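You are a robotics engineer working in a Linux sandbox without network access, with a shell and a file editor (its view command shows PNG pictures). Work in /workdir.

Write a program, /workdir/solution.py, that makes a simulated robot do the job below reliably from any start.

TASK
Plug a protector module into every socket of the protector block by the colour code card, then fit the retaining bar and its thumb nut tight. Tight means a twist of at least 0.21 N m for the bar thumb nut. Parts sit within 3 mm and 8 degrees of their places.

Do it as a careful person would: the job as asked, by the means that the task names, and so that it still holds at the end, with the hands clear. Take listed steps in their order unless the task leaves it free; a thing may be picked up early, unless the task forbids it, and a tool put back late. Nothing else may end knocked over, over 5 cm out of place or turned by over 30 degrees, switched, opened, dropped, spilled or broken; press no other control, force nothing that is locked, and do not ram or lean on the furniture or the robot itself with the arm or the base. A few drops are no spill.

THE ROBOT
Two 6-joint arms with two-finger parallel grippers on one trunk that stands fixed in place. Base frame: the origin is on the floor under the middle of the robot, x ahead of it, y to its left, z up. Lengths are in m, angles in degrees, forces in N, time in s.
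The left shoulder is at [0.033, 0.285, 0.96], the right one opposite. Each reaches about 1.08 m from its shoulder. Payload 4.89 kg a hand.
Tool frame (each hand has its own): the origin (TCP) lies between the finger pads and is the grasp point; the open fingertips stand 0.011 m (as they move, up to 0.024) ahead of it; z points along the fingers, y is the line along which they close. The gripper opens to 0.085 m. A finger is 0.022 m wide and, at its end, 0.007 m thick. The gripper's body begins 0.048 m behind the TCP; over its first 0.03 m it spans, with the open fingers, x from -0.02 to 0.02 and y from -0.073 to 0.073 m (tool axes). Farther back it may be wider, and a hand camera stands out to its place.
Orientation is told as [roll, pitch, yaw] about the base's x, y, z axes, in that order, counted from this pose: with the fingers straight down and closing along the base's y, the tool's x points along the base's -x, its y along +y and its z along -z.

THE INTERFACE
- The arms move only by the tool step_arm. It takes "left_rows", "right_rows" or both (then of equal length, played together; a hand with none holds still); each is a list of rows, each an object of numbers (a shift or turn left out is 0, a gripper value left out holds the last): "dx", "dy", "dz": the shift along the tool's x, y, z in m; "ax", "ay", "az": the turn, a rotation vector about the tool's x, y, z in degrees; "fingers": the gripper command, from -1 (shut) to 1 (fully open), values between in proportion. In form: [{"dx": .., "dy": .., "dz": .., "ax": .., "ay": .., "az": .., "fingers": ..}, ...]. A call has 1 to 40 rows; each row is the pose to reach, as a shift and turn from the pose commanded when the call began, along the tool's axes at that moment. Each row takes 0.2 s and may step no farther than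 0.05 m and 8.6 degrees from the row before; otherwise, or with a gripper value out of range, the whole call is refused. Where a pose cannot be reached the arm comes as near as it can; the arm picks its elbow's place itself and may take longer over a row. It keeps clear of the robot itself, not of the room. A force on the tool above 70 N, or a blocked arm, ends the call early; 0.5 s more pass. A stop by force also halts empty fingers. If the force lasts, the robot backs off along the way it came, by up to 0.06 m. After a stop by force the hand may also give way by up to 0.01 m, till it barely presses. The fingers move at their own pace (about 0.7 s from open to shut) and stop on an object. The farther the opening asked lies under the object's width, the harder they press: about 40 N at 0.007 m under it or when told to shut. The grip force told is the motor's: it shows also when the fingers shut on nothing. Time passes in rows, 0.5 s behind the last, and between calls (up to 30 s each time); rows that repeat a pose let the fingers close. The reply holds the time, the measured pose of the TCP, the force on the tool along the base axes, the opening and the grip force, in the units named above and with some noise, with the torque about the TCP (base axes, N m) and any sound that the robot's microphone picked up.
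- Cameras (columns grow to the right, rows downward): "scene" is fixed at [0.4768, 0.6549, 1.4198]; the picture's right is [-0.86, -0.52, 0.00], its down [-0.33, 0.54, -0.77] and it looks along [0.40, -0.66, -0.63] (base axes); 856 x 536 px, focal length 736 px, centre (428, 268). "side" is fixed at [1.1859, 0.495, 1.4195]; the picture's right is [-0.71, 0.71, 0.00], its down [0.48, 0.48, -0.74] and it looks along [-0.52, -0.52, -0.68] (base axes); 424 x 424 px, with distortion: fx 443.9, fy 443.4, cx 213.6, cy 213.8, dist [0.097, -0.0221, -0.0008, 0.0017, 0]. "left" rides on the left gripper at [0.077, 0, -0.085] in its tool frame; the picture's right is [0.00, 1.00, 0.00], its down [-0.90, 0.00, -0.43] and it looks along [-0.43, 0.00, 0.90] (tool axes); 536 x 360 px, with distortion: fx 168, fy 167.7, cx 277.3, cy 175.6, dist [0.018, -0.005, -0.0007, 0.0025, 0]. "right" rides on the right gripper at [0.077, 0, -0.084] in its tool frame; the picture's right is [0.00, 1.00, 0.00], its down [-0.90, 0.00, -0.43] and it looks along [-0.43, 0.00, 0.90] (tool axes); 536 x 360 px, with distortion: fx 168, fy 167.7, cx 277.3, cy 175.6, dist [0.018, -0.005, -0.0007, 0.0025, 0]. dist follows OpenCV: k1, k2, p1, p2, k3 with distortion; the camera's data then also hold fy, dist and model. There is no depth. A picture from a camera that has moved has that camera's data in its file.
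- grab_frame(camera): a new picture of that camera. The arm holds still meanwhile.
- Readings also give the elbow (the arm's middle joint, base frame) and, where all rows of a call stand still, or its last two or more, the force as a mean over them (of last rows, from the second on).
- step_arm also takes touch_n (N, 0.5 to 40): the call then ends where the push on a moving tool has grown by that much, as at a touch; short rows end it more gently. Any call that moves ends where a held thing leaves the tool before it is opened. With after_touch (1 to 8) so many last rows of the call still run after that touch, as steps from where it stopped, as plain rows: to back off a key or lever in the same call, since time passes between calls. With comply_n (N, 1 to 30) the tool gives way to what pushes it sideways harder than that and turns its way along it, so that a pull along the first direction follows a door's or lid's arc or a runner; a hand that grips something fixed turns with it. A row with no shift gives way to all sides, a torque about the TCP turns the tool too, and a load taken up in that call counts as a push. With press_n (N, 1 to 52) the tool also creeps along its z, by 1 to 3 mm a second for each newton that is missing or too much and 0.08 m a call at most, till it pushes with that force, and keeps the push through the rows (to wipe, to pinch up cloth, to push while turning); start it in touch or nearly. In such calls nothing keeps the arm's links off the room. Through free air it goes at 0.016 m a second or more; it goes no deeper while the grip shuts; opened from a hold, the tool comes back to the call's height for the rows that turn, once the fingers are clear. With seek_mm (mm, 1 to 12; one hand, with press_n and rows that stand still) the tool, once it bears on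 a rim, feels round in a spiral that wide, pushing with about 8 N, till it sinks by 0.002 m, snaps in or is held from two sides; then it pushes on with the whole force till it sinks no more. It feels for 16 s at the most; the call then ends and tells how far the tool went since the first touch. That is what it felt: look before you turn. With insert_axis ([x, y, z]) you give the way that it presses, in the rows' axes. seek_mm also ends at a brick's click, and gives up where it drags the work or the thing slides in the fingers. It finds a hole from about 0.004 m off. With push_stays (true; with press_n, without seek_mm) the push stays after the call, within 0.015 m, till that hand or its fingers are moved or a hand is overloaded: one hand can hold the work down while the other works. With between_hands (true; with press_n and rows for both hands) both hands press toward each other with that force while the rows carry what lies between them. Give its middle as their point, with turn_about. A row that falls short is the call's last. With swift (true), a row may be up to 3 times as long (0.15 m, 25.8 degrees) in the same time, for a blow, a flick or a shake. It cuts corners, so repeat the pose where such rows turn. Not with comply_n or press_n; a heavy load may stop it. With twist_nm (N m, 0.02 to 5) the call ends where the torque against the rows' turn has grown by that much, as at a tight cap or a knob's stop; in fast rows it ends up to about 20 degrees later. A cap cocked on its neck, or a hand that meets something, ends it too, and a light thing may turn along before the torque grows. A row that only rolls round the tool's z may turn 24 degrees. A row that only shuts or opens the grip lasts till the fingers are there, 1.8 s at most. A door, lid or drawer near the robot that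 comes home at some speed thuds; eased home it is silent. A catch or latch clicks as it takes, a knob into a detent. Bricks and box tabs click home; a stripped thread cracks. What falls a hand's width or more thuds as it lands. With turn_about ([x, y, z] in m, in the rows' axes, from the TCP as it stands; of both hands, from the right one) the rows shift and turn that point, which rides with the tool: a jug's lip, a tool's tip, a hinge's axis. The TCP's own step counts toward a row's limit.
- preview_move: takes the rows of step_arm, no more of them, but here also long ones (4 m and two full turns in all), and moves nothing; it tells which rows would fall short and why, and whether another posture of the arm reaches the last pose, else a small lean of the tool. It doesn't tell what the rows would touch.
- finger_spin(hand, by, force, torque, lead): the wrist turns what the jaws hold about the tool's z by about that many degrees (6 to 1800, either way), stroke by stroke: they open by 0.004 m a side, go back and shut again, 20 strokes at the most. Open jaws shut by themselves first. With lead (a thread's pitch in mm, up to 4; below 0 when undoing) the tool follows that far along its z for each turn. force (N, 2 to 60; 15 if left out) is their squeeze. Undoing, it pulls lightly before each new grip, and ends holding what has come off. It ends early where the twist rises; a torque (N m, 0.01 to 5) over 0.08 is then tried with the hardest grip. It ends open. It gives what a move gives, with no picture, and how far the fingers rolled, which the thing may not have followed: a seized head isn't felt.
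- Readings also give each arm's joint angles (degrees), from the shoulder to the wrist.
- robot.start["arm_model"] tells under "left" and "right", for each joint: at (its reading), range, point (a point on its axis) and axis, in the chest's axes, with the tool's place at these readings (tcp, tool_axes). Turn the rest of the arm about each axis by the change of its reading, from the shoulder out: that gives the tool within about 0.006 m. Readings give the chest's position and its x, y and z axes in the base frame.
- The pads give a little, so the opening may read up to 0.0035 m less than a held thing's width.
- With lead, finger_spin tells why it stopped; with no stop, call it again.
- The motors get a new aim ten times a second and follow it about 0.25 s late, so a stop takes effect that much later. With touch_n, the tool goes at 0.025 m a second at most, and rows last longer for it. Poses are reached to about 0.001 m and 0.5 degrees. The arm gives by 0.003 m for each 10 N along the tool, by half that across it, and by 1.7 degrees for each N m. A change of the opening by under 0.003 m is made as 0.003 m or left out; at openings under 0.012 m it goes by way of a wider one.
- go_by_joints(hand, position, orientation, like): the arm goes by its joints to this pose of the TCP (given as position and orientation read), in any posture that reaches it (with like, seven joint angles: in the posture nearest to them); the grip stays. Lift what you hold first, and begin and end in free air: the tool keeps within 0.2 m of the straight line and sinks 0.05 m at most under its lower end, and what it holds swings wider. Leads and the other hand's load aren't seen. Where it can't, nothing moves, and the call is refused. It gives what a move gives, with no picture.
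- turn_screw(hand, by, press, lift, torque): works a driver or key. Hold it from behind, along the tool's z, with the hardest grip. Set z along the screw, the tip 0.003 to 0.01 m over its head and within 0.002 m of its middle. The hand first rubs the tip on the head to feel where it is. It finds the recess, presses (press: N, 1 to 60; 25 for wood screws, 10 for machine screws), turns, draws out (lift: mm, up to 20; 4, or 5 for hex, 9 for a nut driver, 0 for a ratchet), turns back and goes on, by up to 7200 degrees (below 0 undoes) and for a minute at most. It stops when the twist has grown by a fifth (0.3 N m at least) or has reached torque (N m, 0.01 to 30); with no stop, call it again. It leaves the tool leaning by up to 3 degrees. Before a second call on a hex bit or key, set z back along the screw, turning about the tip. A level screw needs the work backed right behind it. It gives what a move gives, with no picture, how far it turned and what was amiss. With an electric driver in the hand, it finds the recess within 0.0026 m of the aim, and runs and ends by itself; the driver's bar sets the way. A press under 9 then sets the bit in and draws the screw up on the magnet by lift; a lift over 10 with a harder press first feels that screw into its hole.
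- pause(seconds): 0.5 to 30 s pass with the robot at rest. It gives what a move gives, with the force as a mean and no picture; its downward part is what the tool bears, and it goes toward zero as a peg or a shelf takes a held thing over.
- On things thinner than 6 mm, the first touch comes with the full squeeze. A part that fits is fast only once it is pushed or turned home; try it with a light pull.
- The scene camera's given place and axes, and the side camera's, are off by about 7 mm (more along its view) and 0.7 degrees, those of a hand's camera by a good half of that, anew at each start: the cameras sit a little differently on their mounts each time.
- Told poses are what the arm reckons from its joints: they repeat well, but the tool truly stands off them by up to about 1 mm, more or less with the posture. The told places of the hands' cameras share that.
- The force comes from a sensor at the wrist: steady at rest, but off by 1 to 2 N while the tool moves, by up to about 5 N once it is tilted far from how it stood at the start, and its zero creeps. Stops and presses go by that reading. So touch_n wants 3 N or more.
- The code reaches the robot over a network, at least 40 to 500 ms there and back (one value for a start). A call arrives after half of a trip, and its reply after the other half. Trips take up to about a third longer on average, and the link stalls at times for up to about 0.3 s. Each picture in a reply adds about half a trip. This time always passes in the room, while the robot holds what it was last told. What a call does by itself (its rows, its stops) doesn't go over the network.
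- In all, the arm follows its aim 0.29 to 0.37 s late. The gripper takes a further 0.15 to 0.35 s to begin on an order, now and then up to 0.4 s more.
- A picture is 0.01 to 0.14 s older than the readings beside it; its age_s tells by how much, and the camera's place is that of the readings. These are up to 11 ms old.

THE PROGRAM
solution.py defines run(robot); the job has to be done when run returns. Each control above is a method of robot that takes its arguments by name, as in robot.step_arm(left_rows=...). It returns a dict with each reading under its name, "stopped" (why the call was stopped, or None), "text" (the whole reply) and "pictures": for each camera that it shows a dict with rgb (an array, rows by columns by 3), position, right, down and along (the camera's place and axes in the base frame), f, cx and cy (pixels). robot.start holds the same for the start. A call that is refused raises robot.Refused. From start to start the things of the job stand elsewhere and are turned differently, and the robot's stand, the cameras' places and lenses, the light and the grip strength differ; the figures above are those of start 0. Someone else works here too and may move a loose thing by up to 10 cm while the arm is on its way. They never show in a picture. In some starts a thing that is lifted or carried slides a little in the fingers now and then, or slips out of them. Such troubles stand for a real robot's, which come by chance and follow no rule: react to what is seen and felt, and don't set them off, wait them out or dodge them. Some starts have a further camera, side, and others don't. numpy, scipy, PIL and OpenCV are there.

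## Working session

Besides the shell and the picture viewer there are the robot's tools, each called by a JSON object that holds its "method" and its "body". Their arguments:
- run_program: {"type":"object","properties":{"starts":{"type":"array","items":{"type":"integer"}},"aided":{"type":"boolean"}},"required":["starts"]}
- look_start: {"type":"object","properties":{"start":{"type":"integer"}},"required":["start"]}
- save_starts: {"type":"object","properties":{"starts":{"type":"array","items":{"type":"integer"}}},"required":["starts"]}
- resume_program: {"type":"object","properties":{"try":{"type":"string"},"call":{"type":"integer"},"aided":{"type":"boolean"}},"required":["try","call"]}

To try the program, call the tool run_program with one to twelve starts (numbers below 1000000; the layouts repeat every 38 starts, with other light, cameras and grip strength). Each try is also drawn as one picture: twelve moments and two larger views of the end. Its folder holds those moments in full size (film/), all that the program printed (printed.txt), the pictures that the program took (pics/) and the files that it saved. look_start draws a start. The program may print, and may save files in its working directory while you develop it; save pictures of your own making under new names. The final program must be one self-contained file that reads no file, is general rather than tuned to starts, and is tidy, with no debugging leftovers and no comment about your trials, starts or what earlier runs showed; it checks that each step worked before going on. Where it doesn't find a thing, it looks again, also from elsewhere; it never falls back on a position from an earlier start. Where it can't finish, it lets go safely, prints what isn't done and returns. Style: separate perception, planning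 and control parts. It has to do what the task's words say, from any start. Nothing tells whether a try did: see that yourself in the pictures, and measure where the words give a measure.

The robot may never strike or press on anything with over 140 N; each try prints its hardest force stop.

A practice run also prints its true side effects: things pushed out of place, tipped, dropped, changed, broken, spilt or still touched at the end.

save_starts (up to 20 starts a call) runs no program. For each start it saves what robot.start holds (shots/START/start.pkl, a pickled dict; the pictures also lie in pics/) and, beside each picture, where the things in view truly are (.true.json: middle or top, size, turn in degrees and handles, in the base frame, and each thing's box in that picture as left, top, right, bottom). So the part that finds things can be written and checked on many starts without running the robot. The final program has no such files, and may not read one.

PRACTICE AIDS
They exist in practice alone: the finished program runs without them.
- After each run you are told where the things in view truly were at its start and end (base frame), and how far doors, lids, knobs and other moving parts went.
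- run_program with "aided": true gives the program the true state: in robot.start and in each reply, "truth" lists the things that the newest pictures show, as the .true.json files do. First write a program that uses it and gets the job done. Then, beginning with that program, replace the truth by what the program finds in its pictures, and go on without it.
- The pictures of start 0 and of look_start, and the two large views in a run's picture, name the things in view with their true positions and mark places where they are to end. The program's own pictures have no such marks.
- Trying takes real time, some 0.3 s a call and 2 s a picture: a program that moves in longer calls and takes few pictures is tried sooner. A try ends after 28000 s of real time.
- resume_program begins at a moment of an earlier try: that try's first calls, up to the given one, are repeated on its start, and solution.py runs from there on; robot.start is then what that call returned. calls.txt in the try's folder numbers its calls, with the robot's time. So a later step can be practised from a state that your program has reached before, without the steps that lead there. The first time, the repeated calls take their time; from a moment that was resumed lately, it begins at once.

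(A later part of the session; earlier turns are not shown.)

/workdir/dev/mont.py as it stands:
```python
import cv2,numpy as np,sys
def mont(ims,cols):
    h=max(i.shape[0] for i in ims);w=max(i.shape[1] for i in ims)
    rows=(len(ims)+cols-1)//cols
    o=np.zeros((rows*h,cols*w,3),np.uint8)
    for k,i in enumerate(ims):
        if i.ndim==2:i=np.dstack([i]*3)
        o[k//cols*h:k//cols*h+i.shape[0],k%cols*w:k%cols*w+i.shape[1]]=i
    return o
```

```bash
cd /workdir && cat src/60_control.py src/62_mover.py src/64_hands.py
```

```text
# ======================================================================================
# Control
# ======================================================================================

class Rig:
    """The robot's calls in terms of poses. Every move counts from the measured pose."""

    ROW_TIME, MOST_ROWS = 0.2, 40

    def __init__(self, robot):
        self.robot, self.reading = robot, robot.start
        self.sounds = ""
        self.told_mounts = {
            hand: inv(self.pose(hand)) @ Picture(robot.start["pictures"][hand]).told
            for hand in HANDS}
        self.mounts = dict(self.told_mounts)

    def call(self, control, **arguments):
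        try:
            self.reading = getattr(self.robot, control)(**arguments)
        except self.robot.Refused as refusal:
            raise Trouble(f"the robot refused a move ({refusal})") from refusal
        self.sounds += f" {self.reading.get('heard', '')}"
        return self.reading["stopped"]

    def pose(self, hand):
        roll, pitch, yaw = self.reading[f"{hand}_orientation"]
        return (level(*self.reading[f"{hand}_position"], yaw)
                @ turn("y", pitch) @ turn("x", roll) @ DOWN)

    def joints(self, hand):
        return np.delete(self.reading[f"{hand}_joint angles"], 2)

    def opening(self, hand):
        return float(np.clip(self.reading[f"{hand}_grip_width"], 0, FULLY_OPEN))

    def frame(self, camera):
        return self.robot.grab_frame(camera=camera)["pictures"][camera]

    def picture(self, camera):
        if camera not in HANDS:
            return Picture(self.frame(camera))
        return Picture(self.frame(camera), camera, self.pose(camera), self.opening(camera),
                       self.mounts)

    def play(self, hand, poses, opening=None, **options):
        """Sends one row for each pose; tells why the arm stopped early, if it did."""
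        origin = self.pose(hand)
        for first in range(0, len(poses), self.MOST_ROWS):
            batch, rows = poses[first:first + self.MOST_ROWS], []
            for pose in batch:
                step = motion_of(inv(origin) @ pose)
                values = map(float, np.r_[step[:3], np.degrees(step[3:])])
                rows.append(dict(zip(("dx", "dy", "dz", "ax", "ay", "az"), values)))
                if opening is not None:
                    rows[-1]["fingers"] = float(np.clip(2 * opening / FULLY_OPEN - 1, -1, 1))
            stopped = self.call("step_arm", **{f"{hand}_rows": rows}, **options)
            if stopped:
                return stopped
            origin = batch[-1]
        return None

    def follow(self, hand, path, speed=0.2, opening=None, **options):
        """Moves through the poses of a path, starting and ending softly."""
        path = [self.pose(hand), *path]
        marks = np.cumsum([0] + [max(distance(a, b) / (speed * self.ROW_TIME), angle(a, b) / 8.2,
                                     1e-6) for a, b in zip(path, path[1:])])
        steps = np.r_[0.5, np.ones(max(0, int(np.ceil(marks[-1] - 1.25)))), 0.55, 0.2, 0]
        poses = []
        for mark in np.cumsum(steps) / steps.sum() * marks[-1]:
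            k = min(np.searchsorted(marks, mark), len(path) - 1)
            poses.append(between(path[k - 1], path[k],
                                 (mark - marks[k - 1]) / (marks[k] - marks[k - 1])))
        return self.play(hand, poses, opening, **options)

    def feel(self, hand, goal, force=4, speed=0.024, then=()):
        """Moves straight to a pose; tells whether it touched something on the way."""
        start = self.pose(hand)
        count = int(max(distance(start, goal) / (speed * self.ROW_TIME), angle(start, goal) / 4)) + 1
        poses = [between(start, goal, (k + 1) / count) for k in range(count)]
        return bool(self.play(hand, [*poses, *then], touch_n=force))

    def aimed(self, hand, tool, point):
        """A pose that meets a point as the given one does, but with the hand turned as it is.

        The arm ignores very small turns, so the last stretch to a goal is a pure shift.
        """
        pose = self.pose(hand)
        return shift(*point - apply(pose @ inv(tool), point)) @ pose

    def grip(self, hand, opening):
        self.play(hand, [self.pose(hand)], opening)
        return self.opening(hand)


class Mover:
    """Takes the hands from pose to pose, and minds what they hold."""

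    def __init__(self, rig, planner):
        self.rig, self.planner, self.world = rig, planner, planner.world

    def load(self, hand):
        hold = self.world.hold
        return hold.thing.solid.at(inv(hold.grasp.tool)) if hold and hold.hand == hand else Boxes()

    def solid(self, hand, opening=None):
        return hand_solid(round(opening or self.rig.opening(hand), 3)) + self.load(hand)

    def travel(self, hand, goal, opening=None, alone=True):
        """Goes to a pose by a clear way. Unless they are to meet, the other hand makes room."""
        other = OTHER[hand]
        if alone:
            self.park(other)
        path = self.planner.path(hand, self.rig.pose(hand), goal, self.solid(hand, opening),
                                 self.solid(other).at(self.rig.pose(other)))
        if distance(self.rig.pose(hand), path[0]) > 0.02 and opening is not None:
            self.glide(hand, path[:1])
        self.glide(hand, path, opening=opening)

    def glide(self, hand, path, speed=0.22, opening=None):
        stopped = self.rig.follow(hand, path, speed, opening)
        self.check_hold()
        if stopped or distance(self.rig.pose(hand), path[-1]) > 8 * MM:
            raise Trouble(f"the {hand} hand did not get through ({stopped or 'it fell short'})")

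    def feel(self, hand, goal, **how):
        touched = self.rig.feel(hand, goal, **how)
        self.check_hold()
        return touched

    def withdraw(self, hand, way=UP, length=0.045):
        self.glide(hand, [raised(self.rig.pose(hand), length, way)], speed=0.07)

    def park(self, hand):
        if distance(self.rig.pose(hand), self.planner.rest(hand)) > 0.02:
            self.travel(hand, self.planner.rest(hand), alone=False)

    def check_hold(self):
        """Keeps track of the held thing, and notices if it has left the fingers."""
        hold = self.world.hold
        if not hold:
            return
        hold.thing.pose = self.rig.pose(hold.hand) @ inv(hold.grasp.tool)
        if ("left the tool" in (self.rig.reading["stopped"] or "")
                or self.rig.opening(hold.hand) < hold.grasp.width - 3.5 * MM):
            self.world.hold = None
            self.world.lose(hold.thing)
            self.rig.grip(hold.hand, hold.grasp.width + 6 * MM)
            raise Trouble(f"the {hold.thing.name} slipped out of the {hold.hand} hand")


class Lookout:
    """Moves the hand cameras about to find things and to keep the world up to date."""

    def __init__(self, mover):
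        self.mover, self.rig = mover, mover.rig
        self.planner, self.world = mover.planner, mover.world

    def picture(self, hand):
        picture = self.rig.picture(hand)
        picture.load = self.mover.load(hand).grown(2 * MM).at(picture.tool)
        return picture

    def view(self, point, hands=HANDS, opening=FULLY_OPEN, **how):
        """A picture of a point by the best placed hand, in a list; empty if none gets there."""
        if self.world.hold:
            hands, opening = [self.world.hold.hand], None
        views = []
        for hand in hands:
            cost, pose = self.planner.view(hand, self.rig.joints(hand),
                                           self.mover.solid(hand, opening), point, **how)
            if pose is not None:
                views.append((cost + 50 * distance(pose, self.rig.pose(hand)), hand, pose))
        if not views:
            return []
        _, hand, pose = min(views)
        self.mover.travel(hand, pose, opening)
        return [self.picture(hand)]

    def circle(self, point, count=5, reach=0.17):
        """Pictures of a point from all round."""
        return sum((self.view(point, reach=reach, side=leaning(bearing, 35)[:3, 2])
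                    for bearing in 180 + np.arange(count) * 360 / count), [])

    def sight_block(self, hand, guesses):
        """Looks at guessed poses of the block, then all over the bench, till it is in mid view."""
        height, told = self.world.bench + BLOCK_HEIGHT, self.rig.told_mounts[hand]
        for guess in [*guesses, *(shift(x, y, height) for x in (0.8, 0.6) for y in (0.2, -0.1))]:
            for lean in (0, -0.3, 0.3):
                pictures = self.view(guess[:3, 3], [hand], side=(lean, 0, 1), yaw=0)
                if not pictures:
                    break
                mount_from_fingers(pictures, told)
                _, pose = find_block(pictures[0], shift(*guess[:3, 3]), 0.6)
                if len(socket_marks(pictures[0], pose, 3 * MM)) >= 3:
                    if distance(pose, guess) < 0.04:
                        return pose, pictures
                    guess = pose
        raise Trouble("the protector block was not found")

    def study_block(self, hand, guesses):
        """Measures the block and the hand's camera mount from several sides."""
        told, outward = self.rig.told_mounts[hand], self.planner.arms[hand].mirror
        for _ in range(4):
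            pose, pictures = self.sight_block(hand, guesses)
            for opening, side, yaw in ((0.04, (0, -0.2, 1), 95), (0.025, (-0.7, 0, 1), 0),
                                       (FULLY_OPEN, (0, 0.4, 1), -95)):
                pictures += self.view(pose[:3, 3], [hand], opening, side=outward * side,
                                      yaw=outward[1] * yaw)
            mount_from_fingers(pictures, told)
            pose, sound = calibrate(pictures, told, pose)
            if len(sound) >= 3 and pictures[-1] in sound:
                return pose, sound
            guesses = [pose]
        raise Trouble("the protector block could not be measured")

    def read(self, thing, face, pictures, hands=HANDS):
        """What is printed on a thing's face; more pictures are taken till that is clear."""
        for yaw in (0, 90, -90, 45, -45, 135, -135):
            if reading := thing.read(pictures):
                return reading
            side = turn("z", yaw / 4)[:3, :3] @ face[:3, 2] + UP - 0.3 * X
            pictures = pictures + self.view(face[:3, 3], hands, side=side, yaw=yaw)
        raise Trouble(f"the {thing.name} could not be read")

    def search(self):
        """Looks for each missing thing, and gives up on those that it cannot find."""
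        world = self.world
        while world.missing:
            thing = world.missing[0]
            self.seek(thing)
            if thing in world.missing:
                world.forget(thing)
                world.absent.append(thing)

    def seek(self, thing):
        """Looks in widening rings about where a thing was, till it is found."""
        world, pictures, studied = self.world, [], []
        middle = np.r_[thing.place[:2], world.bench + 0.02]
        points = [middle + radius * turn("z", 360 * k / count)[:3, 1]
                  for radius, count in ((0.08, 4), (0.19, 6), (0.32, 8)) for k in range(count)]
        for point in points[:4] + [point for point in points[4:] if world.inset(point) > -0.2]:
            picture = self.view(point, reach=0.21)
            pictures += picture
            if picture and len(pictures) >= 4:
                focus = middle if len(pictures) == 4 else point
                pictures.sort(key=lambda picture: norm(picture.eye - focus))
                if thing.tumbled and isinstance(thing, (Module, Nut)) and len(studied) < 8:
                    self.study(thing, pictures[:4], focus, studied)
                world.recognise(pictures[:4], focus)
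            if thing not in world.missing:
                return

    def study(self, thing, pictures, focus, studied):
        """Has a close look from all round at the likeliest lumps of a small thing's colour."""
        world = self.world
        spots = [spot for spot in world.volume(thing, pictures, focus, 0.36, 4 * MM).spots()
                 if world.inset(spot) > -0.15 and all(norm(spot - old) > 0.02 for old in studied)]
        spots.sort(key=lambda spot: norm(spot - thing.place)
                   - world.make_out(thing, pictures, spot, count=5).score)
        for spot in spots[:2]:
            studied.append(spot)
            if close_ups := self.circle(spot):
                found = world.make_out(thing, close_ups, spot)
                note("studied", thing, found, len(spots))
                if world.accept(thing, found, world.under(found.pose)):
                    return

    def confirm(self, thing, picture):
        """Measures a thing afresh from close by, and notices if it has gone from its place."""
        for part in filter(None, (thing.support, thing)):
            near, wide = (functools.partial(self.world.best_fit, part, [picture], [part.pose],
                                            reach * MM, degrees)
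                          for reach, degrees in ((4, 4), (12, 12)))
            found = near()
            if found.score < part.sure:
                found = max(found, wide())
            note("confirm", part, found)
            if found.score < part.sure - 0.1:
                self.world.lose(part)
                raise Trouble(f"the {part.name} is not where it was")
            self.world.move(part, found.pose)

    def inspect(self, things):
        """Looks at the block from two sides, and notices which of the things are not seated."""
        world, block = self.world, self.world.one(Block)
        pictures = sum((self.view(apply(block.pose, (side * 0.04, 0, 0.03)), reach=0.16,
                                  side=UP - 0.4 * X + 0.5 * side * block.pose[:3, 0])
                        for side in (-1, 1)), [])
        for picture in pictures:
            self.confirm(block, picture)
        for thing in things:
            found = world.free_fit(thing, pictures, thing.pose)
            note("inspected", thing, found, round(thing.offset(found.pose) / MM, 1))

    def confirm_hold(self, picture, felt=False):
        """Measures how the held thing sits between the pads, where it may have slid.

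        One picture tells little along its line of sight, so the thing is taken to have slid
        across that line, or more nearly on a level if its height has just been felt.
        """
        hold, bare, tool = self.world.hold, copy.copy(picture), picture.tool
        bare.load, pads = Boxes(), apply(tool, (0, 0, fingertip(hold.grasp.width)))
        slide = np.cross(unit(pads - picture.eye) - felt * UP, tool[:3, 1])
        plane = shift(*pads) @ frame(slide, tool[:3, 1])
        moves = shift(y=6 * MM), turn("z", 6), shift(x=(0.3 if felt else 1) * MM), turn("x", 0.5)
        found = self.world.fit(hold.thing, [bare], [(plane, motion_of(move)) for move in moves])
        note("held", hold.thing, found)
        if found.score > hold.thing.sure - 0.1:
            hold.grasp.tool = inv(found.pose) @ tool


class Hands:
    """Picks things up, hands them over, puts them in their seats and turns the nut."""

    PUSH = 28  # newtons, to snap a module home
    TIGHT = 0.3  # newton metres, to be safely over what the nut needs
    # Where a seat is tried, in mm from where it is seen: a honeycomb, longest along the pads.
    NUDGES = sorted(((0.65 * x, 1.1 * y) for x in range(-6, 7) for y in range(-2, 3)
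                     if (x + y) % 2 == 0), key=lambda nudge: np.hypot(nudge[0], 1.6 * nudge[1]))[:17]

    def __init__(self, lookout, router):
        self.lookout, self.router, self.mover = lookout, router, lookout.mover
        self.rig, self.planner, self.world = lookout.rig, lookout.planner, lookout.world

    def perform(self, step):
        try:
            if step.seat:
                self.place(step)
            elif self.world.hold:
                self.hand_over(step)
            else:
                self.pick(step)
        except Trouble:
            self.router.failures[step.kind] += 1
            raise

    def approach(self, step):
        """The access for a step as things stand, the tool's goal, and the solid that goes there."""
        pose = step.seat.pose(self.world) if step.seat else step.thing.pose
        access = self.router.access(step, pose, self.rig.joints(step.hand))
        if access.pose is None:
            raise Trouble(f"the {step.hand} hand has no room for the {step.thing.name}")
        return (access, access.pose @ step.grasp.tool,
                self.mover.solid(step.hand, None if step.seat else access.opening))

    def arrive(self, step):
        """Brings a hand over the step's goal, as that is seen from there."""
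        hand, seat = step.hand, step.seat
        access, tool, solid = self.approach(step)
        self.mover.travel(hand, self.planner.peek(hand, tool, solid),
                          None if seat else access.opening)
        picture = self.lookout.picture(hand)
        self.lookout.confirm(self.world.one(seat.support) if seat else step.thing, picture)
        if seat and seat.depth:
            self.lookout.confirm_hold(picture)
        access, tool, solid = self.approach(step)
        hover, now = self.planner.hover(tool, solid), self.rig.pose(hand)
        if distance(now, hover) > 3 * MM or angle(now, hover) > 3:
            self.mover.travel(hand, hover)
        if not seat and abs(self.rig.opening(hand) - access.opening) > 2.5 * MM:
            self.rig.grip(hand, access.opening)
        return access

    def close_in(self, step, pose):
        """Feels its way from the hover to a grasp on a thing at that pose."""
        hand, grasp, rig = step.hand, step.grasp, self.rig
        tool, up = pose @ grasp.tool, pose[:3, :3] @ grasp.up
        tips = apply(tool, (0, 0, fingertip(grasp.width)))
        stops = (30, 6) if up[2] < 0.98 else (6,)
        if not any(self.mover.feel(hand, raised(tool, stop * MM, up)) for stop in stops):
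            if grasp.lands and rig.opening(hand) > grasp.width + 8 * MM:
                rig.grip(hand, grasp.width + 5.5 * MM)
            self.mover.feel(hand, raised(rig.aimed(hand, tool, tips), -4 * MM * grasp.lands, up),
                            force=3.5, speed=0.012)
        short = (rig.pose(hand) - tool)[:3, 3] @ up
        note("closed in", step.thing, round(short / MM, 1))
        if short > (6 if self.world.hold else 3) * MM:
            raise Trouble(f"the {hand} fingers met something on their way to the {step.thing.name}")
        return raised(pose, short * grasp.lands, up)

    def take(self, step, pose):
        """Grasps a thing at that pose; gives the step with the grasp as it turned out."""
        grasp = step.grasp
        miss = inv(self.close_in(step, pose) @ grasp.tool) @ self.rig.pose(step.hand)
        width = self.rig.grip(step.hand, grasp.width - grasp.squeeze)
        note("took", step.thing, round((width - grasp.width) / MM, 1))
        if abs(width - grasp.width) > 3 * MM:
            raise Trouble(f"the {step.hand} hand missed the {step.thing.name}")
        tool = grasp.tool @ shift(x=miss[0, 3], z=miss[2, 3])
        return replace(step, grasp=replace(grasp, tool=tool))

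    def pick(self, step):
        access = self.arrive(step)
        try:
            self.world.lift(self.take(step, access.pose))
        except Trouble:
            self.world.lose(step.thing)
            self.let_go(step.hand, access.opening)
            raise
        self.mover.withdraw(step.hand)

    def let_go(self, hand, opening, way=UP):
        self.rig.grip(hand, opening)
        self.mover.withdraw(hand, way)

    def hand_over(self, step):
        given = self.world.hold
        meeting = self.router.meeting(given, step)
        self.mover.travel(given.hand, meeting.giver)
        pose = self.rig.pose(given.hand) @ inv(meeting.giver) @ meeting.pose
        ready = pose @ raised(step.grasp.tool, 0.045, step.grasp.up)
        self.mover.travel(step.hand, ready, meeting.opening, alone=False)
        try:
            self.world.hold = self.take(step, pose)
        except Trouble:
            self.let_go(step.hand, meeting.opening, pose[:3, :3] @ step.grasp.up)
            raise
        self.let_go(given.hand, given.grasp.width + 12 * MM,
                    (meeting.giver @ inv(given.grasp.tool))[:3, :3] @ given.grasp.up)

    def place(self, step):
        access = self.arrive(step)
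        pose = self.insert(step, inv(step.seat.pose(self.world)) @ access.pose)
        self.world.hold, step.thing.fast = None, step.seat.snaps
        self.world.put(step.thing, pose, self.world.one(step.seat.support))
        self.let_go(step.hand, access.opening)

    def insert(self, step, flip):
        """Lowers the held thing into its seat. Where it meets the rim, it looks and tries anew.

        Beside a shallow seat the rim is touched first, to tell by how much the thing sinks.
        """
        hand, seat, grasp = step.hand, step.seat, step.grasp
        gauges = 0 < seat.depth < 7 * MM
        for count, nudge in enumerate([(0, 3 * gauges), *self.NUDGES]):
            pose = seat.pose(self.world) @ flip
            short = self.lower(step, pose @ shift(*np.multiply(nudge, MM)))
            note("sunk", step.thing, round(short / MM, 1), self.rig.sounds.strip(), nudge)
            if (count or not gauges) and self.is_home(step, pose, short):
                return pose
            if not seat.depth or short > seat.depth + 5 * MM:
                break
            if not count and short > seat.depth - 4 * MM:
                grasp.tool = raised(grasp.tool, short - seat.depth)
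            self.mover.withdraw(hand, length=seat.depth + 6 * MM)
            if count % 6 == 0:
                picture = self.lookout.picture(hand)
                self.lookout.confirm(self.world.one(seat.support), picture)
                self.lookout.confirm_hold(picture, felt=True)
        grasp.exact = False
        self.mover.withdraw(hand)
        raise Trouble(f"the {step.thing.name} did not go into its place")

    def is_home(self, step, pose, short):
        """Whether the held thing is in its seat. The bar may tip up in the fingers unfelt."""
        if step.seat.snaps:
            return "snap" in self.rig.sounds
        if step.seat is BAR_SEAT and short < 4 * MM:
            self.lookout.confirm_hold(self.lookout.picture(step.hand))
            self.mover.check_hold()
            return angle(step.thing.pose, pose) < 1.5
        return short < (min(step.seat.depth / 2, 4 * MM) or 6 * MM)

    def lower(self, step, pose):
        """Pushes the held thing down to a pose; gives the height by which it stays short.

        The arm gives under the push, more along the tool than across it, and aims past by that.
        """
        hand, seat, tool = step.hand, step.seat, pose @ step.grasp.tool
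        self.rig.sounds = ""
        if not self.mover.feel(hand, raised(tool, seat.depth + 6 * MM)):
            goal = self.rig.aimed(hand, tool, pose[:3, 3])
            force, past = (self.PUSH, 12 * MM) if seat.snaps else (4, 5 * MM)
            beyond = raised(goal, -past, goal[:3, :3] @ ((0.5, 0.5, 1) * goal[2, :3]))
            self.mover.feel(hand, beyond, force=force, speed=0.011,
                            then=[beyond, beyond, goal, goal])
        return step.thing.pose[2, 3] - pose[2, 3]

    def shove(self, shove):
        hand = shove.hand
        self.mover.travel(hand, self.planner.hover(shove.start, hand_solid(0)), opening=0)
        self.mover.feel(hand, shove.start)
        if distance(self.rig.pose(hand), shove.start) < 3 * MM:
            self.mover.feel(hand, shove.end, force=10, then=[shove.end])
            self.world.move(shove.thing, shove.pose)
            self.mover.withdraw(hand, unit((shove.start - shove.end)[:3, 3]), 4 * MM)
        self.world.lose(shove.thing)
        self.mover.withdraw(hand)

    def tighten(self, step):
        """Runs the nut down its stud till the twist is reached twice in a row."""
        nut, stops = step.thing, ["", ""]
        self.close_in(step, self.arrive(step).pose)
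        rise = self.rig.pose(step.hand)[2, 3] - nut.place[2]
        for _ in range(6):
            left = self.rig.pose(step.hand)[2, 3] - rise - NUT_HOME.pose(self.world)[2, 3]
            degrees = float(np.clip(360 * (left + 1.2 * MM) / THREAD_PITCH, 60, 900))
            stops.append(self.rig.call("finger_spin", hand=step.hand, by=degrees,
                                       lead=THREAD_PITCH / MM, torque=self.TIGHT) or "")
            note("spun", step.thing, stops[-1], self.rig.reading.get("fingers rolled"), self.rig.pose(step.hand)[2, 3])
            nut.fast = all("torque asked" in stop for stop in stops[-2:])
            if nut.fast:
                break
        nut.pose = NUT_HOME.pose(self.world)
        self.mover.withdraw(step.hand)

    def abandon(self):
        """Sets the held thing down where it is, as a last resort."""
        hold, self.world.hold = self.world.hold, None
        self.rig.feel(hold.hand, raised(self.rig.pose(hold.hand),
                                        self.world.bench - hold.thing.shape().bottom()))
        self.world.lose(hold.thing)
        self.let_go(hold.hand, hold.grasp.width + 6 * MM)
```

```bash
cd /workdir && tail -30 runs/013_start44/out.txt; echo ------; head -16 runs/013_start62/out.txt; tail -22 runs/013_start62/out.txt; cat dev/lg.py; cat dev/logger.py
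```

```text
   #249 t563 confirm module holder 0.86/417 moved [-0.7  1.5  0.   0.   0.  -0.2] err(1.2 0.6 0.5 -0.7° tilt 0)
   #249 t563 confirm green module 0.76/42 moved [-0.1  0.5  0.   0.  -0.   0.6] err(1.5 1.2 1.0 0.9° tilt 0)
   #253 t571 closed in green module -1.3
   #254 t572 took green module -0.3 err(0.5 1.2 -0.0 -0.1° tilt 1)
 #255 t574 route green module [0.84 0.01 0.8 ]>S9
   #257 t580 confirm protector block 0.77/363 moved [-0.3 -0.7  0.   0.   0.   0.1] err(0.2 1.0 0.5 -0.5° tilt 0)
   #257 t580 held green module 0.71/9 moved [-0.5 -0.   0.  -0.   2.   0. ] err(0.9 0.3 0.8 -0.3° tilt 1)
   #260 t588 sunk green module 0.8 snap (0, 0) err(0.4 1.0 0.7 0.2° tilt 1)
 #262 t592 route blue module [ 0.96 -0.02  0.75] R:shoulder-20>shelf R:edges L:handle>S2
   #265 t602 confirm blue module 0.71/42 moved [-0.2  0.   0.5  0.   1.6 -0. ] err(-1.0 0.0 0.5 1.1° tilt 90)
   #268 t608 closed in blue module -1.5
   #269 t610 took blue module 0.4 err(-1.0 0.0 -0.5 1.1° tilt 94)
 #270 t612 route blue module [ 0.96 -0.02  0.79]>shelf R:edges L:handle>S2
   #272 t614 confirm module holder 0.85/320 moved [ 0.5 -0.8  0.   0.   0.  -0.4] err(-0.6 0.1 0.5 -0.1° tilt 0)
   #274 t619 sunk blue module -0.6  (0, 0) err(-0.6 -0.1 -0.2 1.1° tilt 94)
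 #276 t623 route blue module [ 0.86 -0.08  0.77] R:edges L:handle>S2
   #278 t627 confirm module holder 0.78/414 moved [-0.2  0.6  0.   0.   0.   0.1] err(0.0 0.3 0.5 0.0° tilt 0)
   #278 t627 confirm blue module 0.69/71 moved [ 0.1  0.  -0.6  0.  -0.4 -0. ] err(-0.6 0.8 0.5 -0.4° tilt 90)
   #280 t632 closed in blue module 0.1
   #281 t633 took blue module -0.1 err(-0.6 0.8 0.5 -0.4° tilt 90)
 #282 t635 route blue module [ 0.86 -0.07  0.81] L:handle>S2
   #288 t652 closed in blue module -1.4
   #289 t653 took blue module -0.3 err(0.2 0.3 0.4 -0.1° tilt 45)
 #291 t656 route blue module [0.88 0.08 0.86]>S2
   #294 t665 confirm protector block 0.73/317 moved [ 0.4  0.2  0.   0.   0.  -0. ] err(0.5 0.6 0.5 -0.5° tilt 0)
   #294 t665 held blue module 0.75/19 moved [ 1.3 -0.   0.9 -0.  -0.4  0. ] err(0.6 1.4 1.6 -0.2° tilt 0)
   #296 t672 sunk blue module 1.0 snap (0, 0) err(0.5 1.7 2.0 0.3° tilt 0)
 #298 t676 route None
Not done: plugging in the modules, fitting the retaining bar, tightening the thumb nut; not found or not to be reached: blue module.
real 1489 cpu 41
------
   #9 t22 labels VDVASVAVSDVD
   #42 t146 surveyed bench 0.7409 
      protector block err(0.3 -0.2 0.9 0.2° tilt 0) 
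      colour code card  
      module holder err(0.8 -0.3 0.9 0.3° tilt 0) 
      retaining bar err(0.8 -0.0 0.9 0.3° tilt 0) 
      thumb nut err(0.4 -0.8 1.4 -46.0° tilt 0) 
      black module err(0.3 -0.9 0.9 0.9° tilt 90) 
      black module err(0.3 -0.3 0.9 -0.9° tilt 90) 
      black module err(167.4 -315.2 -17.1 26.3° tilt 0) absent []
 #42 t146 route blue module [ 0.89 -0.2   0.76] R:handle+10>S12
   #44 t155 confirm module holder 0.83/621 moved [ 0.2 -0.1  0.   0.   0.  -0. ] err(0.7 -0.4 0.9 0.3° tilt 0)
   #44 t155 confirm blue module 0.81/38 moved [ 0.4 -0.1  0.   0.   0.   0.4] err(-0.0 -0.9 1.4 0.6° tilt 0)
   #48 t163 closed in blue module -0.3
   #49 t164 took blue module -0.2 err(1.0 -0.9 0.4 -0.4° tilt 0)
 #50 t166 route blue module [ 0.89 -0.2   0.8 ]>S12
 #257 t618 route black module [ 0.82 -0.23  0.75] R:shoulder>shelf R:edges L:handle+20>S6
   #260 t627 confirm black module 0.73/80 moved [-0.3  0.  -0.5  0.  -1.1  0. ] err(0.1 0.5 0.9 0.2° tilt 90)
   #263 t634 closed in black module -1.0
   #264 t635 took black module 0.1 err(0.1 -0.5 0.9 0.2° tilt 92)
 #265 t637 route black module [ 0.82 -0.23  0.79]>shelf R:edges L:handle+20>S6
   #267 t641 confirm module holder 0.88/234 moved [-0.4  0.3  0.   0.   0.   0.2] err(0.3 0.0 0.9 0.5° tilt 0)
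   #269 t646 sunk black module -0.4  (0, 0) err(-0.2 -0.7 0.4 0.6° tilt 92)
 #271 t649 route black module [ 0.87 -0.16  0.77] R:edges L:handle+20>S6
   #273 t653 confirm module holder 0.82/403 moved [0.3 0.  0.  0.  0.  0.2] err(0.3 -0.2 0.9 0.7° tilt 0)
   #273 t653 confirm black module 0.78/71 moved [ 0.6 -0.  -1.1 -0.   0.1  0. ] err(0.1 -0.2 0.9 0.8° tilt 90)
   #275 t658 closed in black module 0.5
   #276 t659 took black module 0.1 err(0.1 -0.2 0.9 0.8° tilt 90)
 #277 t661 route black module [ 0.87 -0.16  0.81] L:handle+20>S6
   #283 t679 closed in black module -1.8
   #284 t681 took black module -0.2 err(-0.4 -1.0 0.7 0.1° tilt 48)
 #286 t684 route black module [ 0.89 -0.01  0.86]>S6
   #289 t692 confirm protector block 0.76/179 moved [ 0.  -0.2  0.   0.   0.  -0. ] err(0.4 0.0 0.9 0.0° tilt 0)
   #289 t692 held black module 0.00/0 moved [ 0.  0.  0. -0.  0.  0.] err(0.5 0.2 -0.0 -0.0° tilt 0)
   #292 t702 sunk black module -0.4 snap (0, 0) err(0.4 -0.4 -0.0 0.4° tilt 1)
 #294 t706 route None
Not done: plugging in the modules, fitting the retaining bar, tightening the thumb nut; not found or not to be reached: black module.
real 1610 cpu 96
import pickle,glob,sys,time
sys.path.insert(0,'/workdir/dev')
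from sol import *
from mont import mont
np.set_printoptions(suppress=True,precision=3,linewidth=200)
def rundirs(pat): return sorted(glob.glob(f'/workdir/runs/{pat}'),key=lambda d:(d.split('/')[-1][:3],int(d.split('start')[-1].split('_')[0])))
def load(d):
    if not d.startswith('/'): d=rundirs(d)[-1]
    return pickle.load(open(d+'/log.pkl','rb'))
def pics(L,mounts=None):
    P=[e for e in L if e['kind']=='pic']
    if mounts is None: mounts=dict(P[0]['mounts'])
    out=[]
    for e in P:
        d=dict(e['data']);d['rgb']=cv2.imdecode(d['rgb'],1)
        p=Picture(d,e['cam'] if e['cam'] in HANDS else None,e['tool'],e['opening'],mounts);p.e=e;out.append(p)
    return out
def named(truth,n): return [t for t in truth if n in t['name']]
def zoom(p,c,r,s):
    M=np.array([[s,0,-(c[0]-r[0])*s],[0,s,-(c[1]-r[1])*s]],float)
    return cv2.warpAffine(np.clip(p.rgb[...,::-1],0,255).astype(np.uint8),M,(int(2*r[0]*s),int(2*r[1]*s)),flags=cv2.INTER_CUBIC),(lambda uv:(np.asarray(uv)-(np.array(c)-r))*s)
def wire(im,f,p,B,col=(0,255,255)):
    for C in B.corners():
        for i in range(8):
            for b in(1,2,4):
                if not i&b:
                    uv=f(p.project(np.linspace(C[i],C[i|b],6)));cv2.polylines(im,[np.round(uv*16).astype(np.int32)],False,col,1,cv2.LINE_AA,4)
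def out(ims,cols): cv2.imwrite('/workdir/v/s.png',mont(ims,cols))
def true_mount(Q,B):
    h=Q[0].hand;M=Q[0].mounts;told=M[h].copy()
    for slack in (9,3):
        marks=[socket_marks(p,B,slack*MM) for p in Q]
        V=[(p,*map(np.array,zip(*m))) for p,m in zip(Q,marks) if len(m)>=3]
        def f(v):
            M[h]=told@motion(v[:6]);return np.r_[np.concatenate([p.project(apply(B,a)+v[6:])-b for p,a,b in V]).ravel()/.3,v[6:]/.0005]
        r=least_squares(f,np.zeros(9),x_scale=.005,loss='soft_l1');e=f(r.x)
    return r.x*1000,np.median(abs(e))*.3,len(e)//2
def grid(im,step,every=10):
    H,W=im.shape[:2];im=np.ascontiguousarray(np.clip(im,0,255).astype(np.uint8))
    for x in range(-200,201,every):
        for y in range(-200,201,every):
            cv2.circle(im,(int(round((W-1)/2+x*MM/step)),int(round((H-1)/2-y*MM/step))),2 if x%50==0 and y%50==0 else 1,(0,0,255),-1)
    return im
def overlay(p,things,c=None,r=None,s=1.5):
    if c is None: c=p.size/2;r=p.size/2
    im,f=zoom(p,c,r,s);im=np.ascontiguousarray((255*(im/255.)**.75).astype(np.uint8))
    for t in things:
        for u in f(p.project(t.edges(t.pose,p.eye)[:,0])): cv2.circle(im,tuple(np.round(u).astype(int)),1,(255,0,255),-1)
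    return im
def world_from(sn):
    w=World();w.bench=sn['bench']
    for k,c,pose,sup in sn['things']:
        t=globals()[k](pose,c) if c else globals()[k](pose);w.put(t,pose);t.sup=sup
    for t in w.things: t.support=None if t.sup=='NoneType' else w.one(globals()[t.sup])
    return w

# ---- development logging ----
import sys as _sys, pickle as _pk, time as _time, traceback as _tb
np.set_printoptions(suppress=True,precision=2,linewidth=200)
_LOG=[];_STATE={'truth':None,'n':0}
_call0,_pic0,_frame0,_init0=Rig.call,Rig.picture,Rig.frame,Job.__init__
def _where(): return '>'.join(f.name for f in _tb.extract_stack()[:-2] if f.filename.endswith('solution.py') and not f.name.startswith(('_','<','run')))
def _snap():
    w=_STATE['job'].world;d=lambda t:(type(t).__name__,getattr(t,'colour',None),t.pose.copy(),type(t.support).__name__)
    h=w.hold
    return dict(bench=w.bench,things=[d(t) for t in w.things],missing=[d(t) for t in w.missing],hold=h and (d(h.thing),h.hand,h.grasp.style,h.grasp.tool.copy(),h.grasp.width))
def _call(self,control,**kw):
    t=_time.time();s=_call0(self,control,**kw);r=self.reading
    if r.get('truth'):_STATE['truth']=r['truth']
    _STATE['n']+=1
    _LOG.append(dict(n=_STATE['n'],kind='call',control=control,kw={k:(v if not k.endswith('_rows') else (len(v),v[-1])) for k,v in kw.items()},where=_where(),real=_time.time()-t,read={k:v for k,v in r.items() if k not in('pictures','text')}))
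    odd={k:v for k,v in r.items() if 'reach' in k or k=='heard' and v!='snap'}
    if odd or s and 'as much as was asked' not in s: print('   #%d'%_STATE['n'],_where()[-40:],s,odd)
    return s
def _frame(self,camera):
    r=self.robot.grab_frame(camera=camera);_STATE['n']+=1
    if r.get('truth'):_STATE['truth']=r['truth']
    _STATE['data']=r['pictures'][camera];return _STATE['data']
def _pic(self,camera):
    t=_time.time();p=_pic0(self,camera);d=dict(_STATE['data']);d['rgb']=cv2.imencode('.png',d['rgb'])[1]
    _LOG.append(dict(n=_STATE['n'],kind='pic',cam=camera,data=d,tool=p.tool,opening=p.opening,mounts=dict(self.mounts),truth=_STATE['truth'],where=_where(),time=self.reading['time'],real=_time.time()-t,world=_snap()))
    return p
def _init(self,robot): _STATE['job']=self;_init0(self,robot)
Rig.call,Rig.picture,Rig.frame,Job.__init__=_call,_pic,_frame,_init
_TRUE=dict(Block=('protector block',.006),Card=('card',.05),Holder=('holder',-.01),Bar=('retaining bar',.003),Nut=('nut',.0125),Module=('protector module',.0145))
def _err(thing,pose):
    n,z=_TRUE.get(type(thing).__name__,('?',0));q=apply(pose,(0,0,z));T=[t for t in _STATE['truth'] or () if n in t['name']]
    if not T: return ''
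    t=min(T,key=lambda t:norm(t['centre']-q));return 'err(%.1f %.1f %.1f %.1f° tilt %s)'%(*((q-t['centre'])*1000),(yaw_of(pose)-t['yaw']+90)%180-90,t['tilt'])
def _desc(st):
    t=st.grasp.tool;til=np.degrees(np.arcsin(st.grasp.up@t[:3,0]));rol=np.degrees(np.arcsin(st.grasp.up@t[:3,1]))
    if st.seat: return '>'+('S%d'%(SOCKET_SEATS.index(st.seat)+1) if st.seat in SOCKET_SEATS else 'block' if st.seat.support is Block else 'P' if st.seat.depth else 'shelf')
    return ' %s:%s%s%s'%(st.hand[0].upper(),st.grasp.style,'%+.0f'%til if abs(til)>1 else '','r%.0f'%rol if abs(rol)>1 else '')
def note(what,*a):
    j=_STATE['job'];o=[]
    if what=='route': o=[a[0] and '%s %s%s'%(a[0][0].thing.name,a[0][0].thing.place.round(3),''.join(map(_desc,a[0])))]
    elif what=='labels': o=[''.join(s[0] for s in a[0])]
    elif what=='surveyed': o=['bench %.4f'%j.world.bench,*['\n      %s %s'%(t.name,_err(t,t.pose)) for t in j.world.things if t.support is None],'absent',[t.name for t in j.world.absent]]
    else:
        for v in a: o.append(v.name if isinstance(v,Thing) else '%.2f/%d moved %s %s'%(v.score,v.count,(motion_of(inv(a[0].pose)@v.pose)*[1e3,1e3,1e3,57.3,57.3,57.3]).round(1),_err(a[0],v.pose)) if isinstance(v,Fit) else v)
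        if what in('sunk','took','spun'): o.append(_err(a[0],a[0].pose))
    print('' if what=='route' else '  ','#%d t%.0f'%(_STATE['n'],j.rig.reading['time']),what,*o)
_run0=run
def run(robot):
    out=_sys.stdout;_sys.stdout=open('out.txt','w',buffering=1);t=_time.time();_STATE['truth']=robot.start.get('truth')
    _LOG.append(dict(n=0,kind='start',start=robot.start))
    try:_run0(robot)
    except Exception: _tb.print_exc(file=_sys.stdout)
    finally:
        print('real',round(_time.time()-t),'cpu',round(_time.process_time()));_pk.dump(_LOG,open('log.pkl','wb'));_sys.stdout=out
```

```bash
cd /workdir && for d in runs/013_*; do echo "== $d"; grep -E "Trying|studied|shove|absent|Done|Not done|spun|thumb nut err" $d/out.txt | cut -c1-170; done
```

```text
== runs/013_start44
      thumb nut err(-0.5 0.9 1.0 -41.0° tilt 0) 
      blue module err(-0.4 0.8 0.5 1.4° tilt 90) absent []
Trying again: the left hand missed the black module.
   #98 t225 studied black module 0.90/190 moved [ -0.3   0.1   0.6  -2.1  -0.3 180. ] err(1.0 -0.0 1.5 -0.9° tilt 0) 5
Not done: plugging in the modules, fitting the retaining bar, tightening the thumb nut; not found or not to be reached: blue module.
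== runs/013_start49
      thumb nut err(0.2 0.9 0.9 77.0° tilt 0) 
      black module err(0.4 0.6 0.4 0.6° tilt 90) absent []
Trying again: the blue module slipped out of the left hand.
   #307 t711 studied blue module 0.26/234 moved [  -2.6   -1.7   -2.1 -165.9   65.    -2.4] err(0.8 -2.4 13.8 -43.0° tilt 0) 3
   #318 t736 studied blue module 0.08/351 moved [ -88.7 -132.6   43.3  114.   -11.5  -33.6] err(143.1 -96.6 68.2 -24.0° tilt 0) 3
   #342 t791 shove retaining bar right [-45.  -3.]
Trying again: the thumb nut is not where it was.
   #397 t921 studied thumb nut 0.77/374 moved [-95.2  10.8  -1.   -0.9  -0.1  71.2] err(0.9 0.9 -0.1 -29.8° tilt 0) 8
   #424 t1043 spun thumb nut  900.0 0.8327 err(-0.5 -0.6 2.9 29.9° tilt 0)
   #425 t1108 spun thumb nut  900.0 0.831 err(-0.5 -0.6 4.9 30.9° tilt 0)
   #426 t1147 spun thumb nut the twist at the wrist rose to the torque asked for 383.0 0.8303 err(-0.5 -0.6 5.9 52.9° tilt 0)
   #427 t1160 spun thumb nut the twist at the wrist rose to the torque asked for 0.0 0.8303 err(-0.5 -0.6 5.9 54.9° tilt 0)
Done: every socket has its module, the bar is on and the thumb nut is tight.
== runs/013_start53
      thumb nut err(0.5 0.6 1.5 -2.0° tilt 0) 
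      blue module err(-0.1 0.1 1.0 1.5° tilt 90) absent []
   #307 t836 spun thumb nut  900.0 0.8343 err(0.3 -0.5 3.5 -63.5° tilt 0)
   #308 t901 spun thumb nut  900.0 0.8312 err(0.3 -0.5 5.5 -67.5° tilt 0)
   #309 t949 spun thumb nut the twist at the wrist rose to the torque asked for 442.0 0.8304 err(0.3 -0.5 6.5 15.5° tilt 0)
   #310 t963 spun thumb nut the twist at the wrist rose to the torque asked for 0.0 0.8303 err(0.3 -0.5 6.5 16.5° tilt 0)
Done: every socket has its module, the bar is on and the thumb nut is tight.
== runs/013_start55
      thumb nut err(0.1 0.8 0.4 70.0° tilt 0) 
      blue module err(-0.3 0.6 -0.1 0.2° tilt 90) absent []
   #297 t729 shove retaining bar right [-46.   0.]
   #357 t923 spun thumb nut  900.0 0.8324 err(-0.7 -0.1 2.4 27.3° tilt 0)
   #358 t988 spun thumb nut  900.0 0.8304 err(-0.7 -0.1 4.4 26.3° tilt 0)
   #359 t1035 spun thumb nut the twist at the wrist rose to the torque asked for 400.0 0.83 err(-0.7 -0.1 5.4 56.3° tilt 0)
   #360 t1094 spun thumb nut the twist at the wrist rose to the torque asked for 333.0 0.8295 err(-0.7 -0.1 5.4 59.3° tilt 0)
Done: every socket has its module, the bar is on and the thumb nut is tight.
== runs/013_start57
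      thumb nut err(0.8 0.7 0.2 -48.0° tilt 0) 
      black module err(0.1 0.5 -0.3 0.6° tilt 90) absent []
   #285 t739 shove retaining bar right [-65.  -4.]
   #359 t966 spun thumb nut  900.0 0.8316 err(-0.3 -0.5 2.2 -32.6° tilt 0)
   #360 t1032 spun thumb nut  900.0 0.8299 err(-0.3 -0.5 4.2 -31.6° tilt 0)
   #361 t1070 spun thumb nut the twist at the wrist rose to the torque asked for 343.0 0.8294 err(-0.3 -0.5 5.2 -4.6° tilt 0)
   #362 t1084 spun thumb nut the twist at the wrist rose to the torque asked for 0.0 0.8297 err(-0.3 -0.5 5.2 -0.6° tilt 0)
Done: every socket has its module, the bar is on and the thumb nut is tight.
== runs/013_start59
      thumb nut err(-0.1 -1.0 1.6 -76.0° tilt 0) 
      black module err(-0.4 -0.2 1.1 0.2° tilt 90) absent []
   #283 t613 shove retaining bar right [-45.   3.]
   #356 t816 spun thumb nut  900.0 0.8325 err(0.2 -1.2 3.6 74.6° tilt 0)
   #357 t882 spun thumb nut  900.0 0.8302 err(0.2 -1.2 5.6 75.6° tilt 0)
   #358 t920 spun thumb nut the twist at the wrist rose to the torque asked for 384.0 0.829 err(0.2 -1.2 6.6 -73.4° tilt 0)
   #359 t933 spun thumb nut the twist at the wrist rose to the torque asked for 0.0 0.829 err(0.2 -1.2 6.6 -70.4° tilt 0)
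Done: every socket has its module, the bar is on and the thumb nut is tight.
== runs/013_start60
      thumb nut err(-0.2 -0.1 0.7 64.0° tilt 0) 
      blue module err(0.3 0.4 0.2 -0.7° tilt 90) absent []
   #230 t569 shove black module left [-66.   0.]
   #254 t623 studied black module 0.84/380 moved [ 17.6  -0.2   1.4 -38.6   2.1 174.3] err(-0.0 -0.7 -0.1 -0.3° tilt 90) 2
   #339 t888 spun thumb nut  900.0 0.8331 err(-0.1 -1.0 2.7 61.2° tilt 0)
   #340 t955 spun thumb nut  900.0 0.8319 err(-0.1 -1.0 4.7 60.2° tilt 0)
   #341 t994 spun thumb nut the twist at the wrist rose to the torque asked for 381.0 0.8314 err(-0.1 -1.0 5.7 -83.8° tilt 0)
   #342 t1008 spun thumb nut the twist at the wrist rose to the torque asked for 0.0 0.8312 err(-0.1 -1.0 5.7 -81.8° tilt 0)
Done: every socket has its module, the bar is on and the thumb nut is tight.
== runs/013_start62
      thumb nut err(0.4 -0.8 1.4 -46.0° tilt 0) 
      black module err(167.4 -315.2 -17.1 26.3° tilt 0) absent []
Not done: plugging in the modules, fitting the retaining bar, tightening the thumb nut; not found or not to be reached: black module.
== runs/013_start65
      thumb nut err(-0.1 0.7 1.0 55.0° tilt 0) 
      blue module err(0.3 1.2 0.5 -1.3° tilt 90) absent []
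Trying again: the blue module slipped out of the right hand.
   #237 t556 studied blue module 0.74/366 moved [ 36.5 -41.7 -12.2  -0.3 -10.   -0.7] err(0.7 0.9 0.0 -0.6° tilt 90) 3
   #264 t621 shove retaining bar right [-46.  -0.]
   #324 t812 spun thumb nut  900.0 0.833 err(-0.1 0.4 3.0 13.0° tilt 0)
   #325 t877 spun thumb nut  900.0 0.831 err(-0.1 0.4 5.0 14.0° tilt 0)
   #326 t925 spun thumb nut the twist at the wrist rose to the torque asked for 371.0 0.8301 err(-0.1 0.4 6.0 44.0° tilt 0)
   #327 t938 spun thumb nut the twist at the wrist rose to the torque asked for 0.0 0.83 err(-0.1 0.4 6.0 45.0° tilt 0)
Done: every socket has its module, the bar is on and the thumb nut is tight.
== runs/013_start67
      thumb nut err(-0.3 0.6 1.1 -76.0° tilt 0) 
      black module err(0.1 0.1 0.6 -0.4° tilt 90) absent []
   #324 t832 spun thumb nut  900.0 0.8335 err(-0.0 -0.3 3.1 -31.0° tilt 0)
   #325 t897 spun thumb nut  900.0 0.8315 err(-0.0 -0.3 5.1 -32.0° tilt 0)
   #326 t944 spun thumb nut the twist at the wrist rose to the torque asked for 382.0 0.8307 err(-0.0 -0.3 6.1 0.0° tilt 0)
   #327 t957 spun thumb nut the twist at the wrist rose to the torque asked for 0.0 0.8306 err(-0.0 -0.3 6.1 0.0° tilt 0)
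Done: every socket has its module, the bar is on and the thumb nut is tight.
== runs/013_start71
      thumb nut err(-0.6 0.1 0.7 37.0° tilt 0) 
      blue module err(0.8 0.4 0.2 -1.1° tilt 90) absent ['green module']
   #380 t907 studied green module 0.75/262 moved [ 26.6  75.5 -10.4   0.2  -0.2 -33.7] err(0.1 -0.6 0.4 -0.6° tilt 0) 1
   #400 t955 shove retaining bar right [-46.   2.]
   #462 t1138 spun thumb nut  900.0 0.8329 err(-0.1 -0.2 2.7 -13.0° tilt 0)
   #463 t1202 spun thumb nut  900.0 0.8309 err(-0.1 -0.2 4.7 -15.0° tilt 0)
   #464 t1248 spun thumb nut the twist at the wrist rose to the torque asked for 392.0 0.8305 err(-0.1 -0.2 5.7 23.0° tilt 0)
   #465 t1261 spun thumb nut the twist at the wrist rose to the torque asked for 0.0 0.8306 err(-0.1 -0.2 5.7 24.0° tilt 0)
Done: every socket has its module, the bar is on and the thumb nut is tight.
== runs/013_start73
      thumb nut err(-0.0 1.1 1.0 78.0° tilt 0) 
      blue module err(-0.2 -0.6 0.5 1.4° tilt 90) absent []
Trying again: the left hand missed the black module.
   #55 t166 studied black module 0.89/190 moved [ -1.3   0.4  -0.5  -1.8  -0.1 179.2] err(0.2 -1.0 0.6 -1.5° tilt 0) 10
   #358 t971 shove retaining bar right [-36.  -1.]
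   #419 t1183 spun thumb nut  900.0 0.8341 err(-0.0 -1.3 3.0 45.9° tilt 0)
   #420 t1250 spun thumb nut  900.0 0.8326 err(-0.0 -1.3 5.0 44.9° tilt 0)
   #421 t1288 spun thumb nut the twist at the wrist rose to the torque asked for 382.0 0.832 err(-0.0 -1.3 6.0 76.9° tilt 0)
   #422 t1301 spun thumb nut the twist at the wrist rose to the torque asked for 0.0 0.832 err(-0.0 -1.3 6.0 76.9° tilt 0)
Done: every socket has its module, the bar is on and the thumb nut is tight.
```

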